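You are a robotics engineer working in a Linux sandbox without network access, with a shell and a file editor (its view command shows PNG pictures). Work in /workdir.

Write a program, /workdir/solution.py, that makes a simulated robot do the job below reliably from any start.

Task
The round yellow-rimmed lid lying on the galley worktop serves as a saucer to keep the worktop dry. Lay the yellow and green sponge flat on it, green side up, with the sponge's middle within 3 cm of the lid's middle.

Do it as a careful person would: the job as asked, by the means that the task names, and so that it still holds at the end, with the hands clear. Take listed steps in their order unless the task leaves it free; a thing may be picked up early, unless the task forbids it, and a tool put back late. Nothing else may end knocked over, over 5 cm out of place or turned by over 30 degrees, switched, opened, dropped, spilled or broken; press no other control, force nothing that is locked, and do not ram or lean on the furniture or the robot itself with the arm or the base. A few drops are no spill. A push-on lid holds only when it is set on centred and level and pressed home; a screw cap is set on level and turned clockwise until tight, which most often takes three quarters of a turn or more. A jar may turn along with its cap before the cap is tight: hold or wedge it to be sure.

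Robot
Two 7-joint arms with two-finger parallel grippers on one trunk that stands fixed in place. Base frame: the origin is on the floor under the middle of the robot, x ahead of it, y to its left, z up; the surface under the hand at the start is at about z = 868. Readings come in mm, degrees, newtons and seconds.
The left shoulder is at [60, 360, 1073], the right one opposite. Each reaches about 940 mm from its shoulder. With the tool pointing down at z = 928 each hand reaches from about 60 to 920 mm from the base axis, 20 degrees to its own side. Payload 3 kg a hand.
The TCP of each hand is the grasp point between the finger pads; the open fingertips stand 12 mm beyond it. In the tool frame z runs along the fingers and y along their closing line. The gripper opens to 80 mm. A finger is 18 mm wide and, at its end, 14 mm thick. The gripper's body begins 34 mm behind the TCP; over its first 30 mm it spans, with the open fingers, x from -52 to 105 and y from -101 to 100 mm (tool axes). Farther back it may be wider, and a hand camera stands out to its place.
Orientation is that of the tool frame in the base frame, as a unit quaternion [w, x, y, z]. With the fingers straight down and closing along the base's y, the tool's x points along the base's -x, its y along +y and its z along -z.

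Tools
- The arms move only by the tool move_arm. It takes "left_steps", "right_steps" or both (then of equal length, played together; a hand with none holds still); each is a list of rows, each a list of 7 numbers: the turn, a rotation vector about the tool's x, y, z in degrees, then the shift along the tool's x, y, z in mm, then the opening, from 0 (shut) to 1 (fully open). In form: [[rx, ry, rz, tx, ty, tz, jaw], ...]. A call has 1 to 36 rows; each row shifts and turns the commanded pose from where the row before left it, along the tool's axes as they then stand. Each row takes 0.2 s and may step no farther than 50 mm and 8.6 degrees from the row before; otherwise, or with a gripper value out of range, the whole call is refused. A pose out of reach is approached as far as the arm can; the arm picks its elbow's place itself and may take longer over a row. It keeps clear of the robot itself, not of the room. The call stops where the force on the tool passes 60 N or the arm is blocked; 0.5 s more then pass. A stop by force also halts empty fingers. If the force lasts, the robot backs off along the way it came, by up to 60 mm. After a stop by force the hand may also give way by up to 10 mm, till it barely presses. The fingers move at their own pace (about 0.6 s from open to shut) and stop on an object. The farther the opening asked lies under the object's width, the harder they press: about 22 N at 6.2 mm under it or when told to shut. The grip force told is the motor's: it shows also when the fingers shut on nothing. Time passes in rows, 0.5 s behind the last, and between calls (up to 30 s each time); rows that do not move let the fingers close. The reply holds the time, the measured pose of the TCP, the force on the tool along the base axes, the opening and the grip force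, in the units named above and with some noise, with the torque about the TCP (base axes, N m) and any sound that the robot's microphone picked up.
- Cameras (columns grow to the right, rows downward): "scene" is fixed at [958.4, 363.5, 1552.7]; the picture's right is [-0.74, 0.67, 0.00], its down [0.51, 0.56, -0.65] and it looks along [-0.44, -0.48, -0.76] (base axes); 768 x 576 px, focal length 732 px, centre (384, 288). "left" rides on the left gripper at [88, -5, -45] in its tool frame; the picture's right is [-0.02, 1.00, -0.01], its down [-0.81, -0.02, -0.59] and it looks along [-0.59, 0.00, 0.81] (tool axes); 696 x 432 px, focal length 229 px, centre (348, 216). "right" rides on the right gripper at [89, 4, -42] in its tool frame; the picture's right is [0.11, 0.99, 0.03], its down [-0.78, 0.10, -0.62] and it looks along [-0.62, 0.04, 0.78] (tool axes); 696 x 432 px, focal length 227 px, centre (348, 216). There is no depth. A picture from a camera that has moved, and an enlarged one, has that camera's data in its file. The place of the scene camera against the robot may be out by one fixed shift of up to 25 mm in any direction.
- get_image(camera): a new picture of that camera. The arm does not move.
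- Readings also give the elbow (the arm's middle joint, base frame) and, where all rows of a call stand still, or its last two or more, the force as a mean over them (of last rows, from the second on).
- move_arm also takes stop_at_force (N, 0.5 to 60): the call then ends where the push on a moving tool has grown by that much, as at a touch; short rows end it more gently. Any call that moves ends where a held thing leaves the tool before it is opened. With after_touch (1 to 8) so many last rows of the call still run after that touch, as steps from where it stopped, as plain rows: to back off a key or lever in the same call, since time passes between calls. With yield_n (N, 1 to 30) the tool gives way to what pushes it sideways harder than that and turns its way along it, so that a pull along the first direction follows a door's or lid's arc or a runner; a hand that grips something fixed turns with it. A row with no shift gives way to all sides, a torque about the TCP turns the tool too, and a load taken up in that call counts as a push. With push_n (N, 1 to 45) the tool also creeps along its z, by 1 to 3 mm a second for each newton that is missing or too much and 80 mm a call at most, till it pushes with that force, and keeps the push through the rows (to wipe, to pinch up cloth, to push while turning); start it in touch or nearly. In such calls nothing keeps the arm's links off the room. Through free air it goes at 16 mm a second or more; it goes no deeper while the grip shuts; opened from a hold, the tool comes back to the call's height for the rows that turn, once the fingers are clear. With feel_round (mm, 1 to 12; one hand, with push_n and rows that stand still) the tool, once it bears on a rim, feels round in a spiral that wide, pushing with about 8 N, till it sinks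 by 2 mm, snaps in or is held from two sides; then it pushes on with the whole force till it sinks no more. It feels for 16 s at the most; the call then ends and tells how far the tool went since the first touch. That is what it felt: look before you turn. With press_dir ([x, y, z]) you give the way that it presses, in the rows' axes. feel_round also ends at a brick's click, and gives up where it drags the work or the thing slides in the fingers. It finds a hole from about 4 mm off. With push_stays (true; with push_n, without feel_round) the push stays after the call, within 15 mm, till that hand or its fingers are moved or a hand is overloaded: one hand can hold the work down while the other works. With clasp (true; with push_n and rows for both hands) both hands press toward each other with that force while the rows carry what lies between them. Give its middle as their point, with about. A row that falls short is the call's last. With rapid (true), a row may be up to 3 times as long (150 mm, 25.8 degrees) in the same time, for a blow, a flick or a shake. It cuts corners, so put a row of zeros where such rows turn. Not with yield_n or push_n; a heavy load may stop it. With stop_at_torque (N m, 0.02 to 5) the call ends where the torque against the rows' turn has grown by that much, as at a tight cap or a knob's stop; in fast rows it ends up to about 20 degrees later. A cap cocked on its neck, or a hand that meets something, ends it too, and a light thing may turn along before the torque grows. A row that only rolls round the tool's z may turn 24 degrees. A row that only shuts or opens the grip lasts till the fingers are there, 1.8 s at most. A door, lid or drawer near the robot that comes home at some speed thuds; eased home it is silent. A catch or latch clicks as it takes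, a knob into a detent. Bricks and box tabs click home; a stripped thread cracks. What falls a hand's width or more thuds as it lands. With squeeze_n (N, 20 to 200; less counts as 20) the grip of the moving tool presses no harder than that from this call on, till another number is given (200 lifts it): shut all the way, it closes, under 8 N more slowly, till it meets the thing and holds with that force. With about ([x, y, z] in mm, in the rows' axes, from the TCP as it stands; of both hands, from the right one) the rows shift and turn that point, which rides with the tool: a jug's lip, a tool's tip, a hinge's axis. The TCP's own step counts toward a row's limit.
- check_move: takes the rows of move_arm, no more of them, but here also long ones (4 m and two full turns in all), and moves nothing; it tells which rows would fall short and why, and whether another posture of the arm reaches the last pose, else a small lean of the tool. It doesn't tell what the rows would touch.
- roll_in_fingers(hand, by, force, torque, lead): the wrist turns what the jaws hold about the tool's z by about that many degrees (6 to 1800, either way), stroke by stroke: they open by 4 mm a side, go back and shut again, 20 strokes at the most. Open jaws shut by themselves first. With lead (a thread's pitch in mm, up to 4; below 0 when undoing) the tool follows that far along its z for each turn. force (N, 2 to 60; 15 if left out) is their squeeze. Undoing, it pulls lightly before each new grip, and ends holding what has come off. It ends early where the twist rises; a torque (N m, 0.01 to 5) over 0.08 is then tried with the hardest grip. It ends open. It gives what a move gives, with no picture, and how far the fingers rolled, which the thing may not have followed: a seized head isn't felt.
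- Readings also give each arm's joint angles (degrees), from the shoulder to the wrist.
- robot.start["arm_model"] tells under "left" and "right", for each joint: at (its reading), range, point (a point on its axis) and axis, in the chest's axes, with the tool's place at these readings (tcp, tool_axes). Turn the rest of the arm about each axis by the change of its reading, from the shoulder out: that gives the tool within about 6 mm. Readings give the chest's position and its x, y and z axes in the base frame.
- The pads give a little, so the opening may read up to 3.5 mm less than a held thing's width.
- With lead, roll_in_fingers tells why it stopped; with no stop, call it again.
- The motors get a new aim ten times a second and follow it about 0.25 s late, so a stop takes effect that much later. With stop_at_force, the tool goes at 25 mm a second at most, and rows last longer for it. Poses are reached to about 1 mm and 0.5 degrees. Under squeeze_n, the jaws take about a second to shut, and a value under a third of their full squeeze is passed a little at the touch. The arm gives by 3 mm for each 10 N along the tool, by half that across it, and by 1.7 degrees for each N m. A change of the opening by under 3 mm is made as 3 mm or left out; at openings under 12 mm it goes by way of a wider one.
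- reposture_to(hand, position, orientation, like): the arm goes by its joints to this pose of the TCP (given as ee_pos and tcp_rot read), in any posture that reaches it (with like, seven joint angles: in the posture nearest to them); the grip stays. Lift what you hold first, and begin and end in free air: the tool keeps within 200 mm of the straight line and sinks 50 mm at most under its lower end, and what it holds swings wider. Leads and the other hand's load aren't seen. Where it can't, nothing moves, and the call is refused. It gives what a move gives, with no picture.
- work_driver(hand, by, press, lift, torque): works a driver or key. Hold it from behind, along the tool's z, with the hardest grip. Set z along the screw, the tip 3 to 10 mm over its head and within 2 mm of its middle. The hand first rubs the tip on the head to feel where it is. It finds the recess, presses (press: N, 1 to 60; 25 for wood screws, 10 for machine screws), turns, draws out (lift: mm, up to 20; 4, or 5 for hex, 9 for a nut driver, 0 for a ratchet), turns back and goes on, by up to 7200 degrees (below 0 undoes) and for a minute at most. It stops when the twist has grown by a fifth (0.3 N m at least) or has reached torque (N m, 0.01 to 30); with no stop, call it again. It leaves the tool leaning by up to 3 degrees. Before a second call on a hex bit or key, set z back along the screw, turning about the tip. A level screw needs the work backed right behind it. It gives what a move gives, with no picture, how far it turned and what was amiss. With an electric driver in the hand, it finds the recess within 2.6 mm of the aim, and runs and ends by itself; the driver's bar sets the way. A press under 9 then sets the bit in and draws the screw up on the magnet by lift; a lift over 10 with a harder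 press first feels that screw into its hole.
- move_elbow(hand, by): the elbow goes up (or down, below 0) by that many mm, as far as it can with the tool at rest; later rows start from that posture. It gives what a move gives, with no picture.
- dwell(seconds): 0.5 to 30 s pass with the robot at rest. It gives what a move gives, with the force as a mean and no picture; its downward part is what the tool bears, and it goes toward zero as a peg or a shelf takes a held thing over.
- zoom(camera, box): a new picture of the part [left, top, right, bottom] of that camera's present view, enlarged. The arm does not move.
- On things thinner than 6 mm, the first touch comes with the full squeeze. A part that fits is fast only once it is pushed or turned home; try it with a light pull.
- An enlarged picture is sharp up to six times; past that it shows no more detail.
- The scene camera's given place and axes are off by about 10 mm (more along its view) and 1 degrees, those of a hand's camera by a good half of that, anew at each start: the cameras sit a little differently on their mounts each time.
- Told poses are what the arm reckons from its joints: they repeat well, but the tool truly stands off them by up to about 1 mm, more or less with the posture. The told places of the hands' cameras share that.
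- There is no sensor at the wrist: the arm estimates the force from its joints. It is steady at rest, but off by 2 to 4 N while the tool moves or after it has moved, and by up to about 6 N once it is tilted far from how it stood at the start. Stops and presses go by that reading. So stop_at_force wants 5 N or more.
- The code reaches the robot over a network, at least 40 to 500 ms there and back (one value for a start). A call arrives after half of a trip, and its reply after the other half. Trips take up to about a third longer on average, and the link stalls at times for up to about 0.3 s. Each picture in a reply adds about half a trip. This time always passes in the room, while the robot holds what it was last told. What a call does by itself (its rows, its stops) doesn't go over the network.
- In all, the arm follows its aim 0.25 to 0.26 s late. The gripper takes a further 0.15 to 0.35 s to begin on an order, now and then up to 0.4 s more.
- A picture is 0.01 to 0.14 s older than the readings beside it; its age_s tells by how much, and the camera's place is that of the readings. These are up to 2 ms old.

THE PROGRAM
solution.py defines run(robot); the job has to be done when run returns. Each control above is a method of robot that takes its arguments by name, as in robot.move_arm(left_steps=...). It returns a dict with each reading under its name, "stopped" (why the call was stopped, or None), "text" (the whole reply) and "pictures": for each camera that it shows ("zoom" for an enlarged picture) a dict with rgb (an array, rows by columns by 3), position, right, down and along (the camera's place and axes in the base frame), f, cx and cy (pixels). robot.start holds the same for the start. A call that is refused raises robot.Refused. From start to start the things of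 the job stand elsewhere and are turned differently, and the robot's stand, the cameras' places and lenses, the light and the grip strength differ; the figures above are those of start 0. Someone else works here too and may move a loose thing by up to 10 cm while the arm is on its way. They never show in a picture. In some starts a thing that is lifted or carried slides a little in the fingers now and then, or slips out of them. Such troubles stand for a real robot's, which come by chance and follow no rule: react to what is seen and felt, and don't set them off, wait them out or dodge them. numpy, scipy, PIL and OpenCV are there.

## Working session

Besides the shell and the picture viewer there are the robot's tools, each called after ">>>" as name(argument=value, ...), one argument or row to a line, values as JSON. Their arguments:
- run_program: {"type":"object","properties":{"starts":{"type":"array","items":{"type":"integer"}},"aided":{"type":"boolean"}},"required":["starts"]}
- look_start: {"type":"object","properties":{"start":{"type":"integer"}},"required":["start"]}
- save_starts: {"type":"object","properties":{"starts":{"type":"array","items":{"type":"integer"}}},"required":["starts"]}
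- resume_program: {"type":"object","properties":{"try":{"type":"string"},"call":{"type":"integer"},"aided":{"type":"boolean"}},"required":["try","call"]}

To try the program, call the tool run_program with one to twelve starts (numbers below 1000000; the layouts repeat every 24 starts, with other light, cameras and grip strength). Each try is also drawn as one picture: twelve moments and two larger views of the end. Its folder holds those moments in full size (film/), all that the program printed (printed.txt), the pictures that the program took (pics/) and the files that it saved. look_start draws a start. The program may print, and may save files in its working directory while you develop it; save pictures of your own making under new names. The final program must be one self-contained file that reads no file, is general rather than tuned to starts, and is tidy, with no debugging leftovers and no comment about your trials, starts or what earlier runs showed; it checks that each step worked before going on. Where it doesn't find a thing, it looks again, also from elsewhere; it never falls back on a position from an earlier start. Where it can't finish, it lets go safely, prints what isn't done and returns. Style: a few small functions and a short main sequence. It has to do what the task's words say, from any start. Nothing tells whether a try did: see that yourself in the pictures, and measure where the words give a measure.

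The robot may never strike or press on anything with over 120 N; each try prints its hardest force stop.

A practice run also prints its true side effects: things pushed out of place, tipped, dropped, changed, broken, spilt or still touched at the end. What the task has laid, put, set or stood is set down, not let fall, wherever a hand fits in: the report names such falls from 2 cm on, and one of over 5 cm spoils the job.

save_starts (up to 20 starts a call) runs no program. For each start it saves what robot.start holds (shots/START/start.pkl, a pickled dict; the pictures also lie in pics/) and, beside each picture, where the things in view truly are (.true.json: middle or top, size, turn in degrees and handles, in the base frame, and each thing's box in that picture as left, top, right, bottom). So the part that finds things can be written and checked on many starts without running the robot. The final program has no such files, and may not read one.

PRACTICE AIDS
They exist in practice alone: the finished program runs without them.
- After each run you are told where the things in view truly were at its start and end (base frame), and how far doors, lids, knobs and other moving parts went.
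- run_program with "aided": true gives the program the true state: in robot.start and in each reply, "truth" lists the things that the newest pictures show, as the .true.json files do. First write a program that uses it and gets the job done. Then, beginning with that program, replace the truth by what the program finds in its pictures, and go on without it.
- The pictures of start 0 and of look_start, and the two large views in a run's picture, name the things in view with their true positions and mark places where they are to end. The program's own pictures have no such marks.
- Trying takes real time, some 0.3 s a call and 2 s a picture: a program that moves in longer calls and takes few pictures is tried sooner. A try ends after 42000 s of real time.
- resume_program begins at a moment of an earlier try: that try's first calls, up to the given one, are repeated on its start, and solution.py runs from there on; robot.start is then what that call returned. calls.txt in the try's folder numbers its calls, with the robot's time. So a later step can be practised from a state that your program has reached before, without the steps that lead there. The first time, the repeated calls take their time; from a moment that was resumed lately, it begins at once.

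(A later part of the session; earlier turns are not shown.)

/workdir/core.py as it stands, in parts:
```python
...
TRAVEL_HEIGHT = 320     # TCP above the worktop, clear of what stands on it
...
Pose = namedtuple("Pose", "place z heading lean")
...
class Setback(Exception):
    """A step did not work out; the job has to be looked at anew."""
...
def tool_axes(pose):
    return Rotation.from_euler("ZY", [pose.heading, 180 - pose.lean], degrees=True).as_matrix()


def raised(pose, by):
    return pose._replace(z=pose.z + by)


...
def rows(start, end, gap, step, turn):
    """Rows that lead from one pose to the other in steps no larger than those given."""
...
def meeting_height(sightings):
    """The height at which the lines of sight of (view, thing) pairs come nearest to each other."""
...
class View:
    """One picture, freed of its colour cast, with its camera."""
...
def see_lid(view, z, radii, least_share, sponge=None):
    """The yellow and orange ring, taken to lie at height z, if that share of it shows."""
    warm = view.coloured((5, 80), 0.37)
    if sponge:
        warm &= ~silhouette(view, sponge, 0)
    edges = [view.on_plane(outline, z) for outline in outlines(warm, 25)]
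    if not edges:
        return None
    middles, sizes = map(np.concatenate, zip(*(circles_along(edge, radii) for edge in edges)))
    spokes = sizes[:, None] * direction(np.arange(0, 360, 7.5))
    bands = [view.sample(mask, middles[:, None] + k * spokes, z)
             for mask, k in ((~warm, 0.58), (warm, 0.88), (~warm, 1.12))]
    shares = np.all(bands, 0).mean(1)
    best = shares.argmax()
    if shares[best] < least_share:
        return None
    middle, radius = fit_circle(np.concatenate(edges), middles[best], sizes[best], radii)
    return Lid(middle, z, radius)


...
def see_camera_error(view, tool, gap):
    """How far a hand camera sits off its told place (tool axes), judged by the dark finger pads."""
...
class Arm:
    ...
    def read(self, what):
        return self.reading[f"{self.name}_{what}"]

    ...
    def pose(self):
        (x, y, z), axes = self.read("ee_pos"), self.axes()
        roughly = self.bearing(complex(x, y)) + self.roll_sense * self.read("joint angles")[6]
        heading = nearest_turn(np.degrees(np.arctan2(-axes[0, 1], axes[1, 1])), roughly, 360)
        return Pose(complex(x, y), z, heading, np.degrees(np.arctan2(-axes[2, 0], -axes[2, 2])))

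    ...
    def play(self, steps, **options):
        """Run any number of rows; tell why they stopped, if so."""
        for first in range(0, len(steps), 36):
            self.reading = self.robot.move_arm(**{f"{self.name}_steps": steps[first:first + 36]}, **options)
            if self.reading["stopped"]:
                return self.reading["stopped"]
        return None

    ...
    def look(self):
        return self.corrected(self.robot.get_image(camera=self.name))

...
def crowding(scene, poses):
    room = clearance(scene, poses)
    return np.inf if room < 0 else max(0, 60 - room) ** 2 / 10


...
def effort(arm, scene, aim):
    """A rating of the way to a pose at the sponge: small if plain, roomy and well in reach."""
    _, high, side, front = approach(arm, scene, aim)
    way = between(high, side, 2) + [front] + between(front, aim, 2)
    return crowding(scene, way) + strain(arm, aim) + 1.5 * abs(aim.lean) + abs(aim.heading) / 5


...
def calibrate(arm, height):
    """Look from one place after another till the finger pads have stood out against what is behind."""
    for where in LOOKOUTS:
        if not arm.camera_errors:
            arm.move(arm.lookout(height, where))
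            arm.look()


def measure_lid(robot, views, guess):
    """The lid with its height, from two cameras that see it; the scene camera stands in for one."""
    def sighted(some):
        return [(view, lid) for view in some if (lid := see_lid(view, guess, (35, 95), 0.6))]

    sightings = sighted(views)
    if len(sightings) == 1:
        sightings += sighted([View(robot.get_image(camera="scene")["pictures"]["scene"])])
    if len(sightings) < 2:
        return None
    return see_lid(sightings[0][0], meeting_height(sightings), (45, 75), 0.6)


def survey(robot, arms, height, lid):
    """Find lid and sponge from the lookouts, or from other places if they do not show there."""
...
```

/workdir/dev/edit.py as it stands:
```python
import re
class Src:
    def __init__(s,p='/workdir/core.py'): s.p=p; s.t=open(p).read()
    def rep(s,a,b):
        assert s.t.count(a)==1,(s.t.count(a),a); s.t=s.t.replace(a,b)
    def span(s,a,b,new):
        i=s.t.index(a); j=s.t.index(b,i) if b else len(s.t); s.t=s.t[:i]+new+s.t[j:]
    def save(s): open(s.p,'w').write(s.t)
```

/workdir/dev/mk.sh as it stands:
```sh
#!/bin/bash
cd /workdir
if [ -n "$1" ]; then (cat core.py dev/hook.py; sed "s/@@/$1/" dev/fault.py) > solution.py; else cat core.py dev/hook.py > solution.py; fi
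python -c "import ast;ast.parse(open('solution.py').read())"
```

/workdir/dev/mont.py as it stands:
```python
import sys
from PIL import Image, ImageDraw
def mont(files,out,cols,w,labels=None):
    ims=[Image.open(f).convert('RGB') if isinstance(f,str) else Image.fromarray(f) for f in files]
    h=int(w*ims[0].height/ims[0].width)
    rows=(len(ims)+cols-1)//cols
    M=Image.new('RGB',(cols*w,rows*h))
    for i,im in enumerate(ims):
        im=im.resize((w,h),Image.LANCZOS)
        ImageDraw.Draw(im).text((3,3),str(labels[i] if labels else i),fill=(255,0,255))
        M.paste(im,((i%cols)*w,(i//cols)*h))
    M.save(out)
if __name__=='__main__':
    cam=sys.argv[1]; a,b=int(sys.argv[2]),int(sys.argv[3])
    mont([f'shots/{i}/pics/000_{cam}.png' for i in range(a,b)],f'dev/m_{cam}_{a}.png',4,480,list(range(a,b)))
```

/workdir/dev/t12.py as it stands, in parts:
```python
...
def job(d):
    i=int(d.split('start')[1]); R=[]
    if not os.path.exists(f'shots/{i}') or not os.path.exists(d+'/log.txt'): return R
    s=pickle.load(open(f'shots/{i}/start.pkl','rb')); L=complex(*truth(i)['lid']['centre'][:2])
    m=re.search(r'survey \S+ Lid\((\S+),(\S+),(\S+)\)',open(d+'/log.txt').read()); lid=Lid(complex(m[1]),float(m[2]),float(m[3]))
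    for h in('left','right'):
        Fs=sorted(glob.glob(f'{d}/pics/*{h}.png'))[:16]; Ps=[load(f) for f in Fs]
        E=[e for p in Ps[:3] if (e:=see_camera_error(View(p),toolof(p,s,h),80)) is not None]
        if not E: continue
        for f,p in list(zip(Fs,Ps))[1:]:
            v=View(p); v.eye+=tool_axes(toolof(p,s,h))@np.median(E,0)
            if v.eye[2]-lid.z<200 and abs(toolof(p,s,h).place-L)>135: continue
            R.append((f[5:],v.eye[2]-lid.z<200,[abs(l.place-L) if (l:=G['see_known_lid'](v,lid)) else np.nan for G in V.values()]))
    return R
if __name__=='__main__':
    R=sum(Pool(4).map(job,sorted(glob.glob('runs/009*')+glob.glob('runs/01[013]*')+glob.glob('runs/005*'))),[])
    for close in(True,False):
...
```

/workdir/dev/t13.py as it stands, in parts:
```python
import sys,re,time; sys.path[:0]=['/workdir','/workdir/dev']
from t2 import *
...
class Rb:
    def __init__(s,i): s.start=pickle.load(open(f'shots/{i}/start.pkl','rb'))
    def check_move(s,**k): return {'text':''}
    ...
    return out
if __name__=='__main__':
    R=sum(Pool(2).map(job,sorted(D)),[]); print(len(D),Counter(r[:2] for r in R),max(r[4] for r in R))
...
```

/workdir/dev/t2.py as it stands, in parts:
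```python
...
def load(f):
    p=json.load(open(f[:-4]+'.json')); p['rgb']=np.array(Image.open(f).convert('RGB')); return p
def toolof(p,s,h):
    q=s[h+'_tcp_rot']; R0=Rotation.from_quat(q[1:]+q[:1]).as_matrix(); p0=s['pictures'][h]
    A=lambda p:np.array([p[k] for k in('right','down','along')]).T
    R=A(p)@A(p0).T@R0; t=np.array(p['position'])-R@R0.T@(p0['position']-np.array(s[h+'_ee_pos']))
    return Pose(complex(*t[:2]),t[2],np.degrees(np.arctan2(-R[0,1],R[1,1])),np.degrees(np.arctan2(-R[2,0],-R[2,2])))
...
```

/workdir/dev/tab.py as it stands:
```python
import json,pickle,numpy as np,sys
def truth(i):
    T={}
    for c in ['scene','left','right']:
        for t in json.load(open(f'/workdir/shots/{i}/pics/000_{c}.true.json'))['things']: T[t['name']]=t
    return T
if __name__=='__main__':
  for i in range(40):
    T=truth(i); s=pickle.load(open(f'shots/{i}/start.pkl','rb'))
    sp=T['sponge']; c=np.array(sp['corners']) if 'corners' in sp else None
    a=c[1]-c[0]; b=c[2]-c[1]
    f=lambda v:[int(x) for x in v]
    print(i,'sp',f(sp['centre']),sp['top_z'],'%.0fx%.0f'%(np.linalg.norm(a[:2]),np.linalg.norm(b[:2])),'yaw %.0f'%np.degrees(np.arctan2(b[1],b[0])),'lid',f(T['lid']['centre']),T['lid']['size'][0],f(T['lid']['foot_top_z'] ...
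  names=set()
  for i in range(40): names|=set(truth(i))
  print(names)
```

```bash
cd /workdir && cat > dev/e14.py <<'E'
import sys; sys.path.insert(0,'/workdir/dev')
from edit import Src
s=Src()
s.rep("LIFT = 30  ","LIFT = 38  ")
s.rep("dent the sponge's rear half, and","dent the sponge, and")
s.rep('''    for heading, lean in product(range(-240, 241, 10), (0, -25, -40, -52)):
        touch = Pose(scene.sponge.place - 8 * shift / abs(shift), scene.sponge.z + 9, heading, lean)
''','''    for heading, lean, lead in product(range(-240, 241, 10), (0, -25, -40, -52), (-8, 6, 20)):
        touch = Pose(scene.sponge.place + lead * shift / abs(shift), scene.sponge.z + 9, heading, lean)
''')
s.rep("rating = effort(arm, scene, touch) + crowding(scene, way)\n","rating = effort(arm, scene, touch) + crowding(scene, way) + 20 * lead   # led by its front, it may tip\n")
s.span("def measure_lid(robot","def survey","")
s.rep('''def see_known_lid(view''','''def measure_lid(views, guess):
    """The lid with its height, if two or more views show most of it."""
    sightings = [(view, lid) for view in views if (lid := see_lid(view, guess, (35, 95), 0.65))]
    if len(sightings) < 2:
        return None
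    return see_lid(sightings[0][0], meeting_height(sightings), (45, 75), 0.6)


def see_known_lid(view''')
s.rep("def survey(robot, arms,","def survey(arms,")
s.rep("survey(robot, arms, height, lid)","survey(arms, height, lid)")
s.rep('''        calibrate(arm, height)
    for where''','''        calibrate(arm, height)
    views, guess = [], height - TRAVEL_HEIGHT
    for where''')
s.rep('''        views = [arm.look() for arm in arms]
        lid = lid or measure_lid(robot, views, height - TRAVEL_HEIGHT)
''','''        earlier, views = views, [arm.look() for arm in arms]
        lid = measure_lid(views, guess) or lid or measure_lid(views + earlier, guess)
''')
s.rep("abs(z - scene.sponge.z) > 20","abs(z - scene.sponge.z) > 25")
s.save()
E
python dev/e14.py; cat > dev/t14.py <<'E'
import sys,re; sys.path[:0]=['/workdir','/workdir/dev']
from t2 import *
from tab import truth
from multiprocessing import Pool
SH=[]
G={'SH':SH}; exec(open('core.py').read().replace("    best = shares.argmax()\n","    best = shares.argmax(); SH.append(shares[best])\n"),G)
def job(d):
    i=int(d.split('start')[1])
    if not os.path.exists(f'shots/{i}') or not os.path.exists(d+'/log.txt'): return ''
    s=pickle.load(open(f'shots/{i}/start.pkl','rb')); T=truth(i)['lid']; VV=[]
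    for h in('left','right'):
        Ps=[load(f) for f in sorted(glob.glob(f'{d}/pics/*{h}.png'))]
        E=[e for p in Ps[:3]+Ps[-1:] if (e:=see_camera_error(View(p),toolof(p,s,h),80)) is not None]
        Ps=[p for p in Ps if abs(toolof(p,s,h).place.real-470)<4]; V=[]
        for p in(Ps[0],Ps[-1]):
            v=View(p); v.eye+=tool_axes(toolof(p,s,h))@np.median(E,0); V.append(v)
        VV.append(V)
    o=d[5:]
    for views in zip(*VV):
        SH.clear(); l=G['measure_lid'](views,T['centre'][2]); o+=f"  {np.round(SH[:2],2)} "+(f"dz {l.z-T['centre'][2]:.0f} dr {l.radius-T['size'][0]/2:.0f}" if l else '-')
    return o
if __name__=='__main__':
    print('\n'.join(filter(None,Pool(2).map(job,sorted(glob.glob('runs/009*')+glob.glob('runs/01[03]*')+glob.glob('runs/005*'))))))
E
python dev/t14.py; python dev/t13.py
```

```text
005_start10  [1. 1.] dz -5 dr 3  [0.19 0.31] -
005_start14  [0.98 1.  ] dz 1 dr 2  [0.4  0.35] -
005_start2  [0.96 1.  ] dz 2 dr 1  [0.31 0.38] -
005_start20  [0.98 0.98] dz 3 dr 1  [0.31 0.29] -
005_start21  [0.94 0.96] dz -2 dr -0  [0.31 0.4 ] -
005_start3  [1. 1.] dz -8 dr 3  [0.35 0.29] -
005_start4  [0.94 1.  ] dz -4 dr 3  [0.31 0.25] -
005_start5  [0.98 1.  ] dz -4 dr 3  [0.27 0.44] -
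005_start6  [1. 1.] dz -5 dr 2  [0.35 0.33] -
005_start7  [0.96 1.  ] dz 1 dr 1  [0.42 0.33] -
005_start8  [0.96 0.98] dz 0 dr 2  [0.35 0.29] -
005_start9  [0.92 0.92] dz -3 dr 1  [0.29 0.38] -
009_start300001  [0.96 1.  ] dz -1 dr 2  [0.25 0.46] -
009_start300002  [0.98 1.  ] dz -6 dr 4  [0.29 0.33] -
009_start300003  [1.   0.98] dz 2 dr 0  [0.4  0.25] -
009_start300004  [0.96 0.98] dz 1 dr 2  [0.27 0.33] -
009_start300005  [1. 1.] dz -5 dr 4  [0.46 0.58] -
009_start300006  [1. 1.] dz -2 dr 4  [0.29 0.23] -
009_start300007  [1.   0.98] dz -3 dr 2  [0.42 0.31] -
009_start300008  [0.96 1.  ] dz -1 dr 2  [0.29 0.23] -
009_start300014  [0.96 1.  ] dz -4 dr 2  [0.6  0.33] -
009_start300015  [0.98 1.  ] dz -2 dr 3  [0.25 0.38] -
009_start300017  [0.96 1.  ] dz 0 dr 2  [0.25 0.33] -
009_start720023  [0.88 0.96] dz -4 dr 0  [0.23 0.48] -
010_start24  [0.98 1.  ] dz -3 dr 3  [0.98 1.  ] dz -3 dr 2
010_start25  [1. 1.] dz 6 dr 3  [0.4  0.25] -
010_start26  [1. 1.] dz 2 dr 3  [0.31 0.33] -
010_start27  [0.98 1.  ] dz 0 dr 2  [0.33 0.27] -
010_start300009  [0.98 1.  ] dz 6 dr 3  [0.4  0.21] -
010_start300010  [0.88 0.94] dz -4 dr 1  [0.29 0.38] -
010_start300011  [1. 1.] dz -1 dr 2  [0.27 0.31] -
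010_start300012  [1. 1.] dz -7 dr 3  [0.4  0.33] -
010_start300013  [1. 1.] dz 0 dr 2  [0.27 0.38] -
010_start300016  [0.94 1.  ] dz 0 dr 1  [0.33 0.38] -
010_start300018  [1. 1.] dz -2 dr 3  [0.38 0.38] -
010_start300019  [0.92 1.  ] dz -1 dr 2  [0.29 0.27] -
013_start10  [0.98 0.98] dz -5 dr 3  [0.19 0.29] -
013_start14  [1. 1.] dz 1 dr 2  [0.4  0.33] -
013_start15  [0.96 1.  ] dz -0 dr 3  [0.29 0.29] -
013_start16  [1.   0.96] dz 3 dr 2  [0.38 0.38] -
013_start18  [1. 1.] dz -7 dr 2  [0.31 0.29] -
013_start2  [0.98 1.  ] dz 2 dr 1  [0.31 0.35] -
013_start20  [0.98 1.  ] dz 2 dr 1  [0.33 0.31] -
013_start21  [0.94 0.96] dz -1 dr 0  [0.54 0.42] -
013_start300014  [0.96 1.  ] dz -4 dr 1  [0.38 0.25] -
013_start5  [0.98 1.  ] dz -4 dr 3  [0.23 0.42] -
013_start720023  [0.88 0.94] dz -4 dr 0  [0.38 0.4 ] -
013_start8  [0.98 0.98] dz 1 dr 2  [0.31 0.31] -
24 Counter({('lid', 'direct'): 190, ('sponge', 'direct'): 182, ('sponge', 'NONE'): 6, ('sponge', 'pull'): 4, ('lid', 'relay'): 2}) 0.4
('sponge', 'pull', 4, np.complex128(852+153j), 0.1)
('sponge', 'pull', 4, np.complex128(843+165j), 0.1)
('sponge', 'NONE', 14, np.complex128(988+31j), 0.0)
('sponge', 'NONE', 14, np.complex128(1013+94j), 0.0)
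('sponge', 'NONE', 14, np.complex128(971+36j), 0.0)
('sponge', 'NONE', 14, np.complex128(988+88j), 0.0)
('sponge', 'pull', 14, np.complex128(933-19j), 0.0)
('lid', 'relay', 16, np.complex128(846-175j), 0.1)
('lid', 'relay', 16, np.complex128(886-110j), 0.1)
('sponge', 'pull', 20, np.complex128(960+363j), 0.1)
('sponge', 'NONE', 21, np.complex128(1018+148j), 0.0)
('sponge', 'NONE', 21, np.complex128(1028+154j), 0.0)
```

```bash
cd /workdir && cat > dev/e15.py <<'E'
import sys; sys.path.insert(0,'/workdir/dev')
from edit import Src
s=Src()
s.rep("len(contrast) - 2","len(contrast) - 1")
s.rep('''    """The lid as the carrying hand or the other one sees it, or else as it shows from a step aside."""''',
'''    """The lid as either hand sees it, or from a step aside; if it stays hidden, as last seen."""''')
s.rep('''    if lid := see_known_lid(arm.look(), scene.lid):
        return lid
    raise Setback("the lid is no longer in sight")
''','''    return see_known_lid(arm.look(), scene.lid) or scene.lid
''')
s.rep('''    """Lower the sponge till it rests, and let go."""
    arm.play(rows(arm.pose(), raised(pose, -2), arm.gap, 4, 8), stop_at_force=8)
''','''    """Lower the sponge till it rests, and let go; an early touch has to be felt twice."""
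    for _ in range(2):
        if arm.pose().z > pose.z + 5:
            arm.play(rows(arm.pose(), raised(pose, -2), arm.gap, 4, 8), stop_at_force=8)
''')
s.save()
E
python dev/e15.py; dev/mk.sh AD,AG,BD,CG
```

```text
(no output)
```

>>> run_program(
  starts=[21,38,22,20,16,29,37,35,39,33,240021,240014],
  aided=true,
)

```text
start 21: the program ran to its end; ended at 83 s after 60 calls; force stops 0; side effects: none; picture: runs/014_start21/film.png
truly, at the start (base frame, mm): sponge middle [939.0, 144.0, 969.0]; lid middle [770.0, -135.0, 957.0], turned 91.0 degrees
truly, at the end (base frame, mm): sponge middle [775.0, -136.0, 979.0]; lid middle [770.0, -135.0, 957.0], turned 91.0 degrees
truly, parts that move: spray bottle trigger turns from 0 (shut) to 20 (open) degrees: -0 at the start, -0 to -0 on the way, -0 at the end; top galley unit drawer slides from 0 (shut) to 414 (open) mm: 0 at the start, 0 to 0 on the way, 0 at the end; second galley unit drawer slides from 0 (shut) to 414 (open) mm: 0 at the start, 0 to 0 on the way, 0 at the end
fault AD
fault by (29-76j)
Setback: the sponge slipped out of the fingers.
Done: the sponge lies green side up on the lid, 4 mm from its middle.

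start 38: the program ran to its end; ended at 104 s after 77 calls; force stops 0; side effects: none; picture: runs/014_start38/film.png
truly, at the start (base frame, mm): sponge middle [930.0, 82.0, 977.0]; lid middle [760.0, -67.0, 965.0], turned 88.0 degrees; mug middle [827.0, -374.0, 1011.0], turned 115.0 degrees; spray bottle trigger middle [942.0, 395.0, 1210.0], turned to -0.0 degrees (shut 0.0, open 20.0); spray bottle middle [915.0, 364.0, 1110.0], turned -131.0 degrees
truly, at the end (base frame, mm): sponge middle [743.0, -70.0, 987.0]; lid middle [759.0, -68.0, 965.0], turned 88.0 degrees
truly, parts that move: spray bottle trigger turns from 0 (shut) to 20 (open) degrees: -0 at the start, -0 to -0 on the way, -0 at the end; top galley unit drawer slides from 0 (shut) to 423 (open) mm: 0 at the start, 0 to 0 on the way, 0 at the end; second galley unit drawer slides from 0 (shut) to 423 (open) mm: 0 at the start, 0 to 0 on the way, 0 at the end
fault BD
fault by (-99+9j)
Setback: the sponge is not where it was.
Setback: the sponge slipped out of the fingers.
Done: the sponge lies green side up on the lid, 17 mm from its middle.

start 22: the program ran to its end; ended at 183 s after 134 calls; force stops 0; side effects: none; picture: runs/014_start22/film.png
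truly, at the start (base frame, mm): sponge middle [808.0, 100.0, 976.0]; lid middle [741.0, -114.0, 964.0], turned 87.0 degrees; mug middle [712.0, -274.0, 1010.0], turned 127.0 degrees; water jug middle [847.0, -476.0, 1071.0], turned -137.0 degrees; spray bottle middle [895.0, 323.0, 1095.0], turned -29.0 degrees; top galley unit drawer middle [759.0, 240.0, 830.0], slid to 0.0 (shut 0.0, open 425.0)
truly, at the end (base frame, mm): sponge middle [743.0, -112.0, 986.0]; lid middle [740.0, -119.0, 964.0], turned 85.0 degrees; mug middle [700.0, -279.0, 1010.0], turned 129.0 degrees; spray bottle trigger middle [863.0, 341.0, 1186.0], turned to -0.0 degrees (shut 0.0, open 20.0)
truly, parts that move: top galley unit drawer slides from 0 (shut) to 425 (open) mm: 0 at the start, 0 to 0 on the way, 0 at the end; spray bottle trigger turns from 0 (shut) to 20 (open) degrees: -0 at the start, -0 to -0 on the way, -0 at the end; second galley unit drawer slides from 0 (shut) to 425 (open) mm: 0 at the start, 0 to 0 on the way, 0 at the end
fault AG
fault by (80-25j)
fault by (10-65j)
Setback: the right arm stopped in row 3 (right hand): the force on the tool changed by as much as was asked; the commanded pose now lies on the row's line, as far along as the tool got.
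Setback: the right arm stopped in row 3 (right hand): the force on the tool changed by as much as was asked; the commanded pose now lies on the row's line, as far along as the tool got.
Setback: the right arm stopped in row 4 (right hand): the force on the tool changed by as much as was asked; the commanded pose now lies on the row's line, as far along as the tool got.
Setback: the right arm stopped in row 4 (right hand): the force on the tool changed by as much as was asked; the commanded pose now lies on the row's line, as far along as the tool got.
Done: the sponge lies green side up on the lid, 9 mm from its middle.

start 20: the program ran to its end; ended at 79 s after 61 calls; force stops 0; side effects: none; picture: runs/014_start20/film.png
truly, at the start (base frame, mm): sponge middle [865.0, 363.0, 935.0]; lid middle [786.0, 80.0, 923.0], turned 97.0 degrees; mug middle [818.0, -265.0, 967.0], turned 82.0 degrees
truly, at the end (base frame, mm): sponge middle [780.0, 78.0, 945.0]; lid middle [786.0, 80.0, 923.0], turned 97.0 degrees; mug middle [818.0, -265.0, 967.0], turned 82.0 degrees
truly, parts that move: spray bottle trigger turns from 0 (shut) to 20 (open) degrees: -0 at the start, -0 to -0 on the way, -0 at the end; top galley unit drawer slides from 0 (shut) to 405 (open) mm: 0 at the start, 0 to 0 on the way, 0 at the end; second galley unit drawer slides from 0 (shut) to 405 (open) mm: 0 at the start, 0 to 0 on the way, 0 at the end
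fault AD
fault by (-0+41j)
Setback: the sponge slipped out of the fingers.
Done: the sponge lies green side up on the lid, 4 mm from its middle.

start 16: the program ran to its end; ended at 103 s after 75 calls; force stops 0; side effects: none; picture: runs/014_start16/film.png
truly, at the start (base frame, mm): sponge middle [822.0, 76.0, 857.0]; lid middle [796.0, -102.0, 847.0], turned 87.0 degrees; mug middle [657.0, -388.0, 887.0], turned 164.0 degrees; water jug middle [681.0, -542.0, 942.0], turned -153.0 degrees; top galley unit drawer middle [811.0, 210.0, 729.0], slid to 0.0 (shut 0.0, open 374.0); spray bottle middle [945.0, 349.0, 968.0], turned -100.0 degrees
truly, at the end (base frame, mm): sponge middle [793.0, -103.0, 866.0]; lid middle [796.0, -102.0, 847.0], turned 87.0 degrees; mug middle [657.0, -388.0, 887.0], turned 164.0 degrees; water jug middle [681.0, -542.0, 942.0], turned -153.0 degrees
truly, parts that move: top galley unit drawer slides from 0 (shut) to 374 (open) mm: 0 at the start, 0 to 0 on the way, 0 at the end; second galley unit drawer slides from 0 (shut) to 374 (open) mm: 0 at the start, 0 to 0 on the way, 0 at the end; spray bottle trigger turns from 0 (shut) to 20 (open) degrees: -0 at the start, -0 to -0 on the way, -0 at the end; third galley unit drawer slides from 0 (shut) to 374 (open) mm: 0 at the start, 0 to 0 on the way, 0 at the end
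fault BD
fault by (-52-80j)
Setback: the sponge is not where it was.
Setback: the sponge slipped out of the fingers.
Done: the sponge lies green side up on the lid, 6 mm from its middle.

start 29: the program ran to its end; ended at 104 s after 76 calls; force stops 0; side effects: none; picture: runs/014_start29/film.png
truly, at the start (base frame, mm): sponge middle [685.0, 21.0, 868.0]; lid middle [721.0, -127.0, 857.0], turned 87.0 degrees; mug middle [596.0, -333.0, 897.0], turned 130.0 degrees; water jug middle [654.0, -569.0, 952.0], turned -139.0 degrees; spray bottle trigger middle [908.0, 257.0, 1067.0], turned to -0.0 degrees (shut 0.0, open 20.0); spray bottle middle [898.0, 224.0, 981.0], turned -108.0 degrees
truly, at the end (base frame, mm): sponge middle [723.0, -122.0, 877.0]; lid middle [721.0, -127.0, 857.0], turned 87.0 degrees; mug middle [596.0, -333.0, 897.0], turned 130.0 degrees; water jug middle [654.0, -569.0, 952.0], turned -139.0 degrees
truly, parts that move: spray bottle trigger turns from 0 (shut) to 20 (open) degrees: -0 at the start, -0 to -0 on the way, -0 at the end; top galley unit drawer slides from 0 (shut) to 372 (open) mm: 0 at the start, 0 to 0 on the way, 0 at the end; second galley unit drawer slides from 0 (shut) to 372 (open) mm: 0 at the start, 0 to 0 on the way, 0 at the end; third galley unit drawer slides from 0 (shut) to 372 (open) mm: 0 at the start, 0 to 0 on the way, 0 at the end
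fault CG
fault by (-49-32j)
Setback: the right arm stopped in row 9 (right hand): the force on the tool changed by as much as was asked; the commanded pose now lies on the row's line, as far along as the tool got.
fault by (1-40j)
Done: the sponge lies green side up on the lid, 7 mm from its middle.

start 37: the program ran to its end; ended at 91 s after 62 calls; force stops 0; side effects: none; picture: runs/014_start37/film.png
truly, at the start (base frame, mm): sponge middle [570.0, 322.0, 869.0]; lid middle [726.0, 44.0, 858.0], turned 94.0 degrees; mug middle [686.0, -152.0, 899.0], turned -180.0 degrees; water jug middle [857.0, -281.0, 954.0], turned -124.0 degrees; spray bottle trigger middle [806.0, 515.0, 1067.0], turned to -0.0 degrees (shut 0.0, open 20.0); spray bottle middle [840.0, 510.0, 982.0], turned -9.0 degrees
truly, at the end (base frame, mm): sponge middle [731.0, 50.0, 879.0]; lid middle [725.0, 43.0, 858.0], turned 94.0 degrees; mug middle [686.0, -152.0, 899.0], turned -180.0 degrees; spray bottle trigger middle [806.0, 515.0, 1067.0], turned to -0.0 degrees (shut 0.0, open 20.0)
truly, parts that move: spray bottle trigger turns from 0 (shut) to 20 (open) degrees: -0 at the start, -0 to -0 on the way, -0 at the end; top galley unit drawer slides from 0 (shut) to 378 (open) mm: 0 at the start, 0 to 0 on the way, 0 at the end; second galley unit drawer slides from 0 (shut) to 378 (open) mm: 0 at the start, 0 to 0 on the way, 0 at the end; third galley unit drawer slides from 0 (shut) to 378 (open) mm: 0 at the start, 0 to 0 on the way, 0 at the end
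fault AG
fault by (-60-4j)
fault by (-45-52j)
Done: the sponge lies green side up on the lid, 11 mm from its middle.

start 35: the program ran to its end; ended at 122 s after 81 calls; force stops 0; side effects: none; picture: runs/014_start35/film.png
truly, at the start (base frame, mm): sponge middle [723.0, 249.0, 931.0]; lid middle [748.0, -90.0, 920.0], turned 83.0 degrees; mug middle [593.0, -406.0, 963.0], turned -178.0 degrees; water jug middle [691.0, -543.0, 1023.0], turned -90.0 degrees; spray bottle trigger middle [947.0, 395.0, 1154.0], turned to -0.0 degrees (shut 0.0, open 20.0)
truly, at the end (base frame, mm): sponge middle [755.0, -88.0, 941.0]; lid middle [750.0, -87.0, 920.0], turned 83.0 degrees; mug middle [593.0, -406.0, 963.0], turned -178.0 degrees; water jug middle [691.0, -543.0, 1023.0], turned -90.0 degrees
truly, parts that move: spray bottle trigger turns from 0 (shut) to 20 (open) degrees: -0 at the start, -0 to -0 on the way, -0 at the end; top galley unit drawer slides from 0 (shut) to 406 (open) mm: 0 at the start, 0 to 0 on the way, 0 at the end; second galley unit drawer slides from 0 (shut) to 406 (open) mm: 0 at the start, 0 to 0 on the way, 0 at the end; third galley unit drawer slides from 0 (shut) to 406 (open) mm: 0 at the start, 0 to 0 on the way, 0 at the end
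fault CG
fault by (-45+9j)
Setback: the fingers missed the sponge.
fault by (-60-17j)
Done: the sponge lies green side up on the lid, 8 mm from its middle.

start 39: the program ran to its end; ended at 94 s after 61 calls; force stops 0; side effects: none; picture: runs/014_start39/film.png
truly, at the start (base frame, mm): sponge middle [728.0, 208.0, 937.0]; lid middle [766.0, -132.0, 925.0], turned 89.0 degrees; spray bottle trigger middle [877.0, 311.0, 1150.0], turned to -0.0 degrees (shut 0.0, open 20.0); spray bottle middle [880.0, 273.0, 1058.0], turned -84.0 degrees; mug middle [753.0, -423.0, 969.0], turned 111.0 degrees
truly, at the end (base frame, mm): sponge middle [764.0, -131.0, 947.0]; lid middle [766.0, -132.0, 925.0], turned 89.0 degrees; spray bottle trigger middle [877.0, 311.0, 1150.0], turned to -0.0 degrees (shut 0.0, open 20.0); mug middle [753.0, -423.0, 969.0], turned 111.0 degrees
truly, parts that move: spray bottle trigger turns from 0 (shut) to 20 (open) degrees: -0 at the start, -0 to -0 on the way, -0 at the end; top galley unit drawer slides from 0 (shut) to 408 (open) mm: 0 at the start, 0 to 0 on the way, 0 at the end; second galley unit drawer slides from 0 (shut) to 408 (open) mm: 0 at the start, 0 to 0 on the way, 0 at the end; third galley unit drawer slides from 0 (shut) to 408 (open) mm: 0 at the start, 0 to 0 on the way, 0 at the end
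fault AD
fault by (-76-34j)
Setback: the sponge slipped out of the fingers.
Done: the sponge lies green side up on the lid, 2 mm from its middle.

start 33: the program ran to its end; ended at 91 s after 80 calls; force stops 0; side effects: none; picture: runs/014_start33/film.png
truly, at the start (base frame, mm): sponge middle [600.0, 125.0, 874.0]; lid middle [741.0, 38.0, 863.0], turned 94.0 degrees; mug middle [625.0, -159.0, 904.0], turned 125.0 degrees; water jug middle [770.0, -426.0, 958.0], turned -122.0 degrees; spray bottle middle [797.0, 522.0, 995.0], turned -77.0 degrees; top galley unit drawer middle [716.0, 348.0, 746.0], slid to 0.0 (shut 0.0, open 373.0)
truly, at the end (base frame, mm): sponge middle [738.0, 34.0, 883.0]; lid middle [741.0, 38.0, 863.0], turned 95.0 degrees; mug middle [625.0, -159.0, 904.0], turned 125.0 degrees; water jug middle [770.0, -426.0, 958.0], turned -122.0 degrees; spray bottle trigger middle [789.0, 559.0, 1087.0], turned to -0.0 degrees (shut 0.0, open 20.0)
truly, parts that move: top galley unit drawer slides from 0 (shut) to 373 (open) mm: 0 at the start, 0 to 0 on the way, 0 at the end; spray bottle trigger turns from 0 (shut) to 20 (open) degrees: -0 at the start, -0 to -0 on the way, -0 at the end; second galley unit drawer slides from 0 (shut) to 373 (open) mm: 0 at the start, 0 to 0 on the way, 0 at the end
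fault CG
fault by (-47+26j)
Setback: the fingers missed the sponge.
fault by (-7+49j)
Done: the sponge lies green side up on the lid, 5 mm from its middle.

start 240021: the program ran to its end; ended at 118 s after 79 calls; force stops 0; side effects: none; picture: runs/014_start240021/film.png
truly, at the start (base frame, mm): sponge middle [939.0, 144.0, 969.0]; lid middle [770.0, -135.0, 957.0], turned 91.0 degrees; spray bottle trigger middle [964.0, 345.0, 1200.0], turned to -0.0 degrees (shut 0.0, open 20.0)
truly, at the end (base frame, mm): sponge middle [769.0, -138.0, 979.0]; lid middle [771.0, -135.0, 957.0], turned 91.0 degrees
truly, parts that move: spray bottle trigger turns from 0 (shut) to 20 (open) degrees: -0 at the start, -0 to -0 on the way, -0 at the end; top galley unit drawer slides from 0 (shut) to 414 (open) mm: 0 at the start, 0 to 0 on the way, 0 at the end; second galley unit drawer slides from 0 (shut) to 414 (open) mm: 0 at the start, 0 to 0 on the way, 0 at the end
fault CG
fault by (19-20j)
Setback: the left arm fell short of its goal.
fault by (-38+35j)
Done: the sponge lies green side up on the lid, 7 mm from its middle.

start 240014: the program ran to its end; ended at 82 s after 64 calls; force stops 0; side effects: none; picture: runs/014_start240014/film.png
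truly, at the start (base frame, mm): sponge middle [930.0, 81.0, 977.0]; lid middle [760.0, -67.0, 965.0], turned 88.0 degrees; mug middle [827.0, -375.0, 1011.0], turned 115.0 degrees; spray bottle middle [915.0, 364.0, 1110.0], turned -131.0 degrees; spray bottle trigger middle [942.0, 395.0, 1210.0], turned to -0.0 degrees (shut 0.0, open 20.0); water jug middle [942.0, -549.0, 1072.0], turned -81.0 degrees
truly, at the end (base frame, mm): sponge middle [766.0, -67.0, 987.0]; lid middle [760.0, -67.0, 965.0], turned 88.0 degrees
truly, parts that move: spray bottle trigger turns from 0 (shut) to 20 (open) degrees: -0 at the start, -0 to -0 on the way, -0 at the end; top galley unit drawer slides from 0 (shut) to 423 (open) mm: 0 at the start, 0 to 0 on the way, 0 at the end; second galley unit drawer slides from 0 (shut) to 423 (open) mm: 0 at the start, 0 to 0 on the way, 0 at the end
fault AD
fault by (1-45j)
Setback: the sponge slipped out of the fingers.
Done: the sponge lies green side up on the lid, 5 mm from its middle.
```

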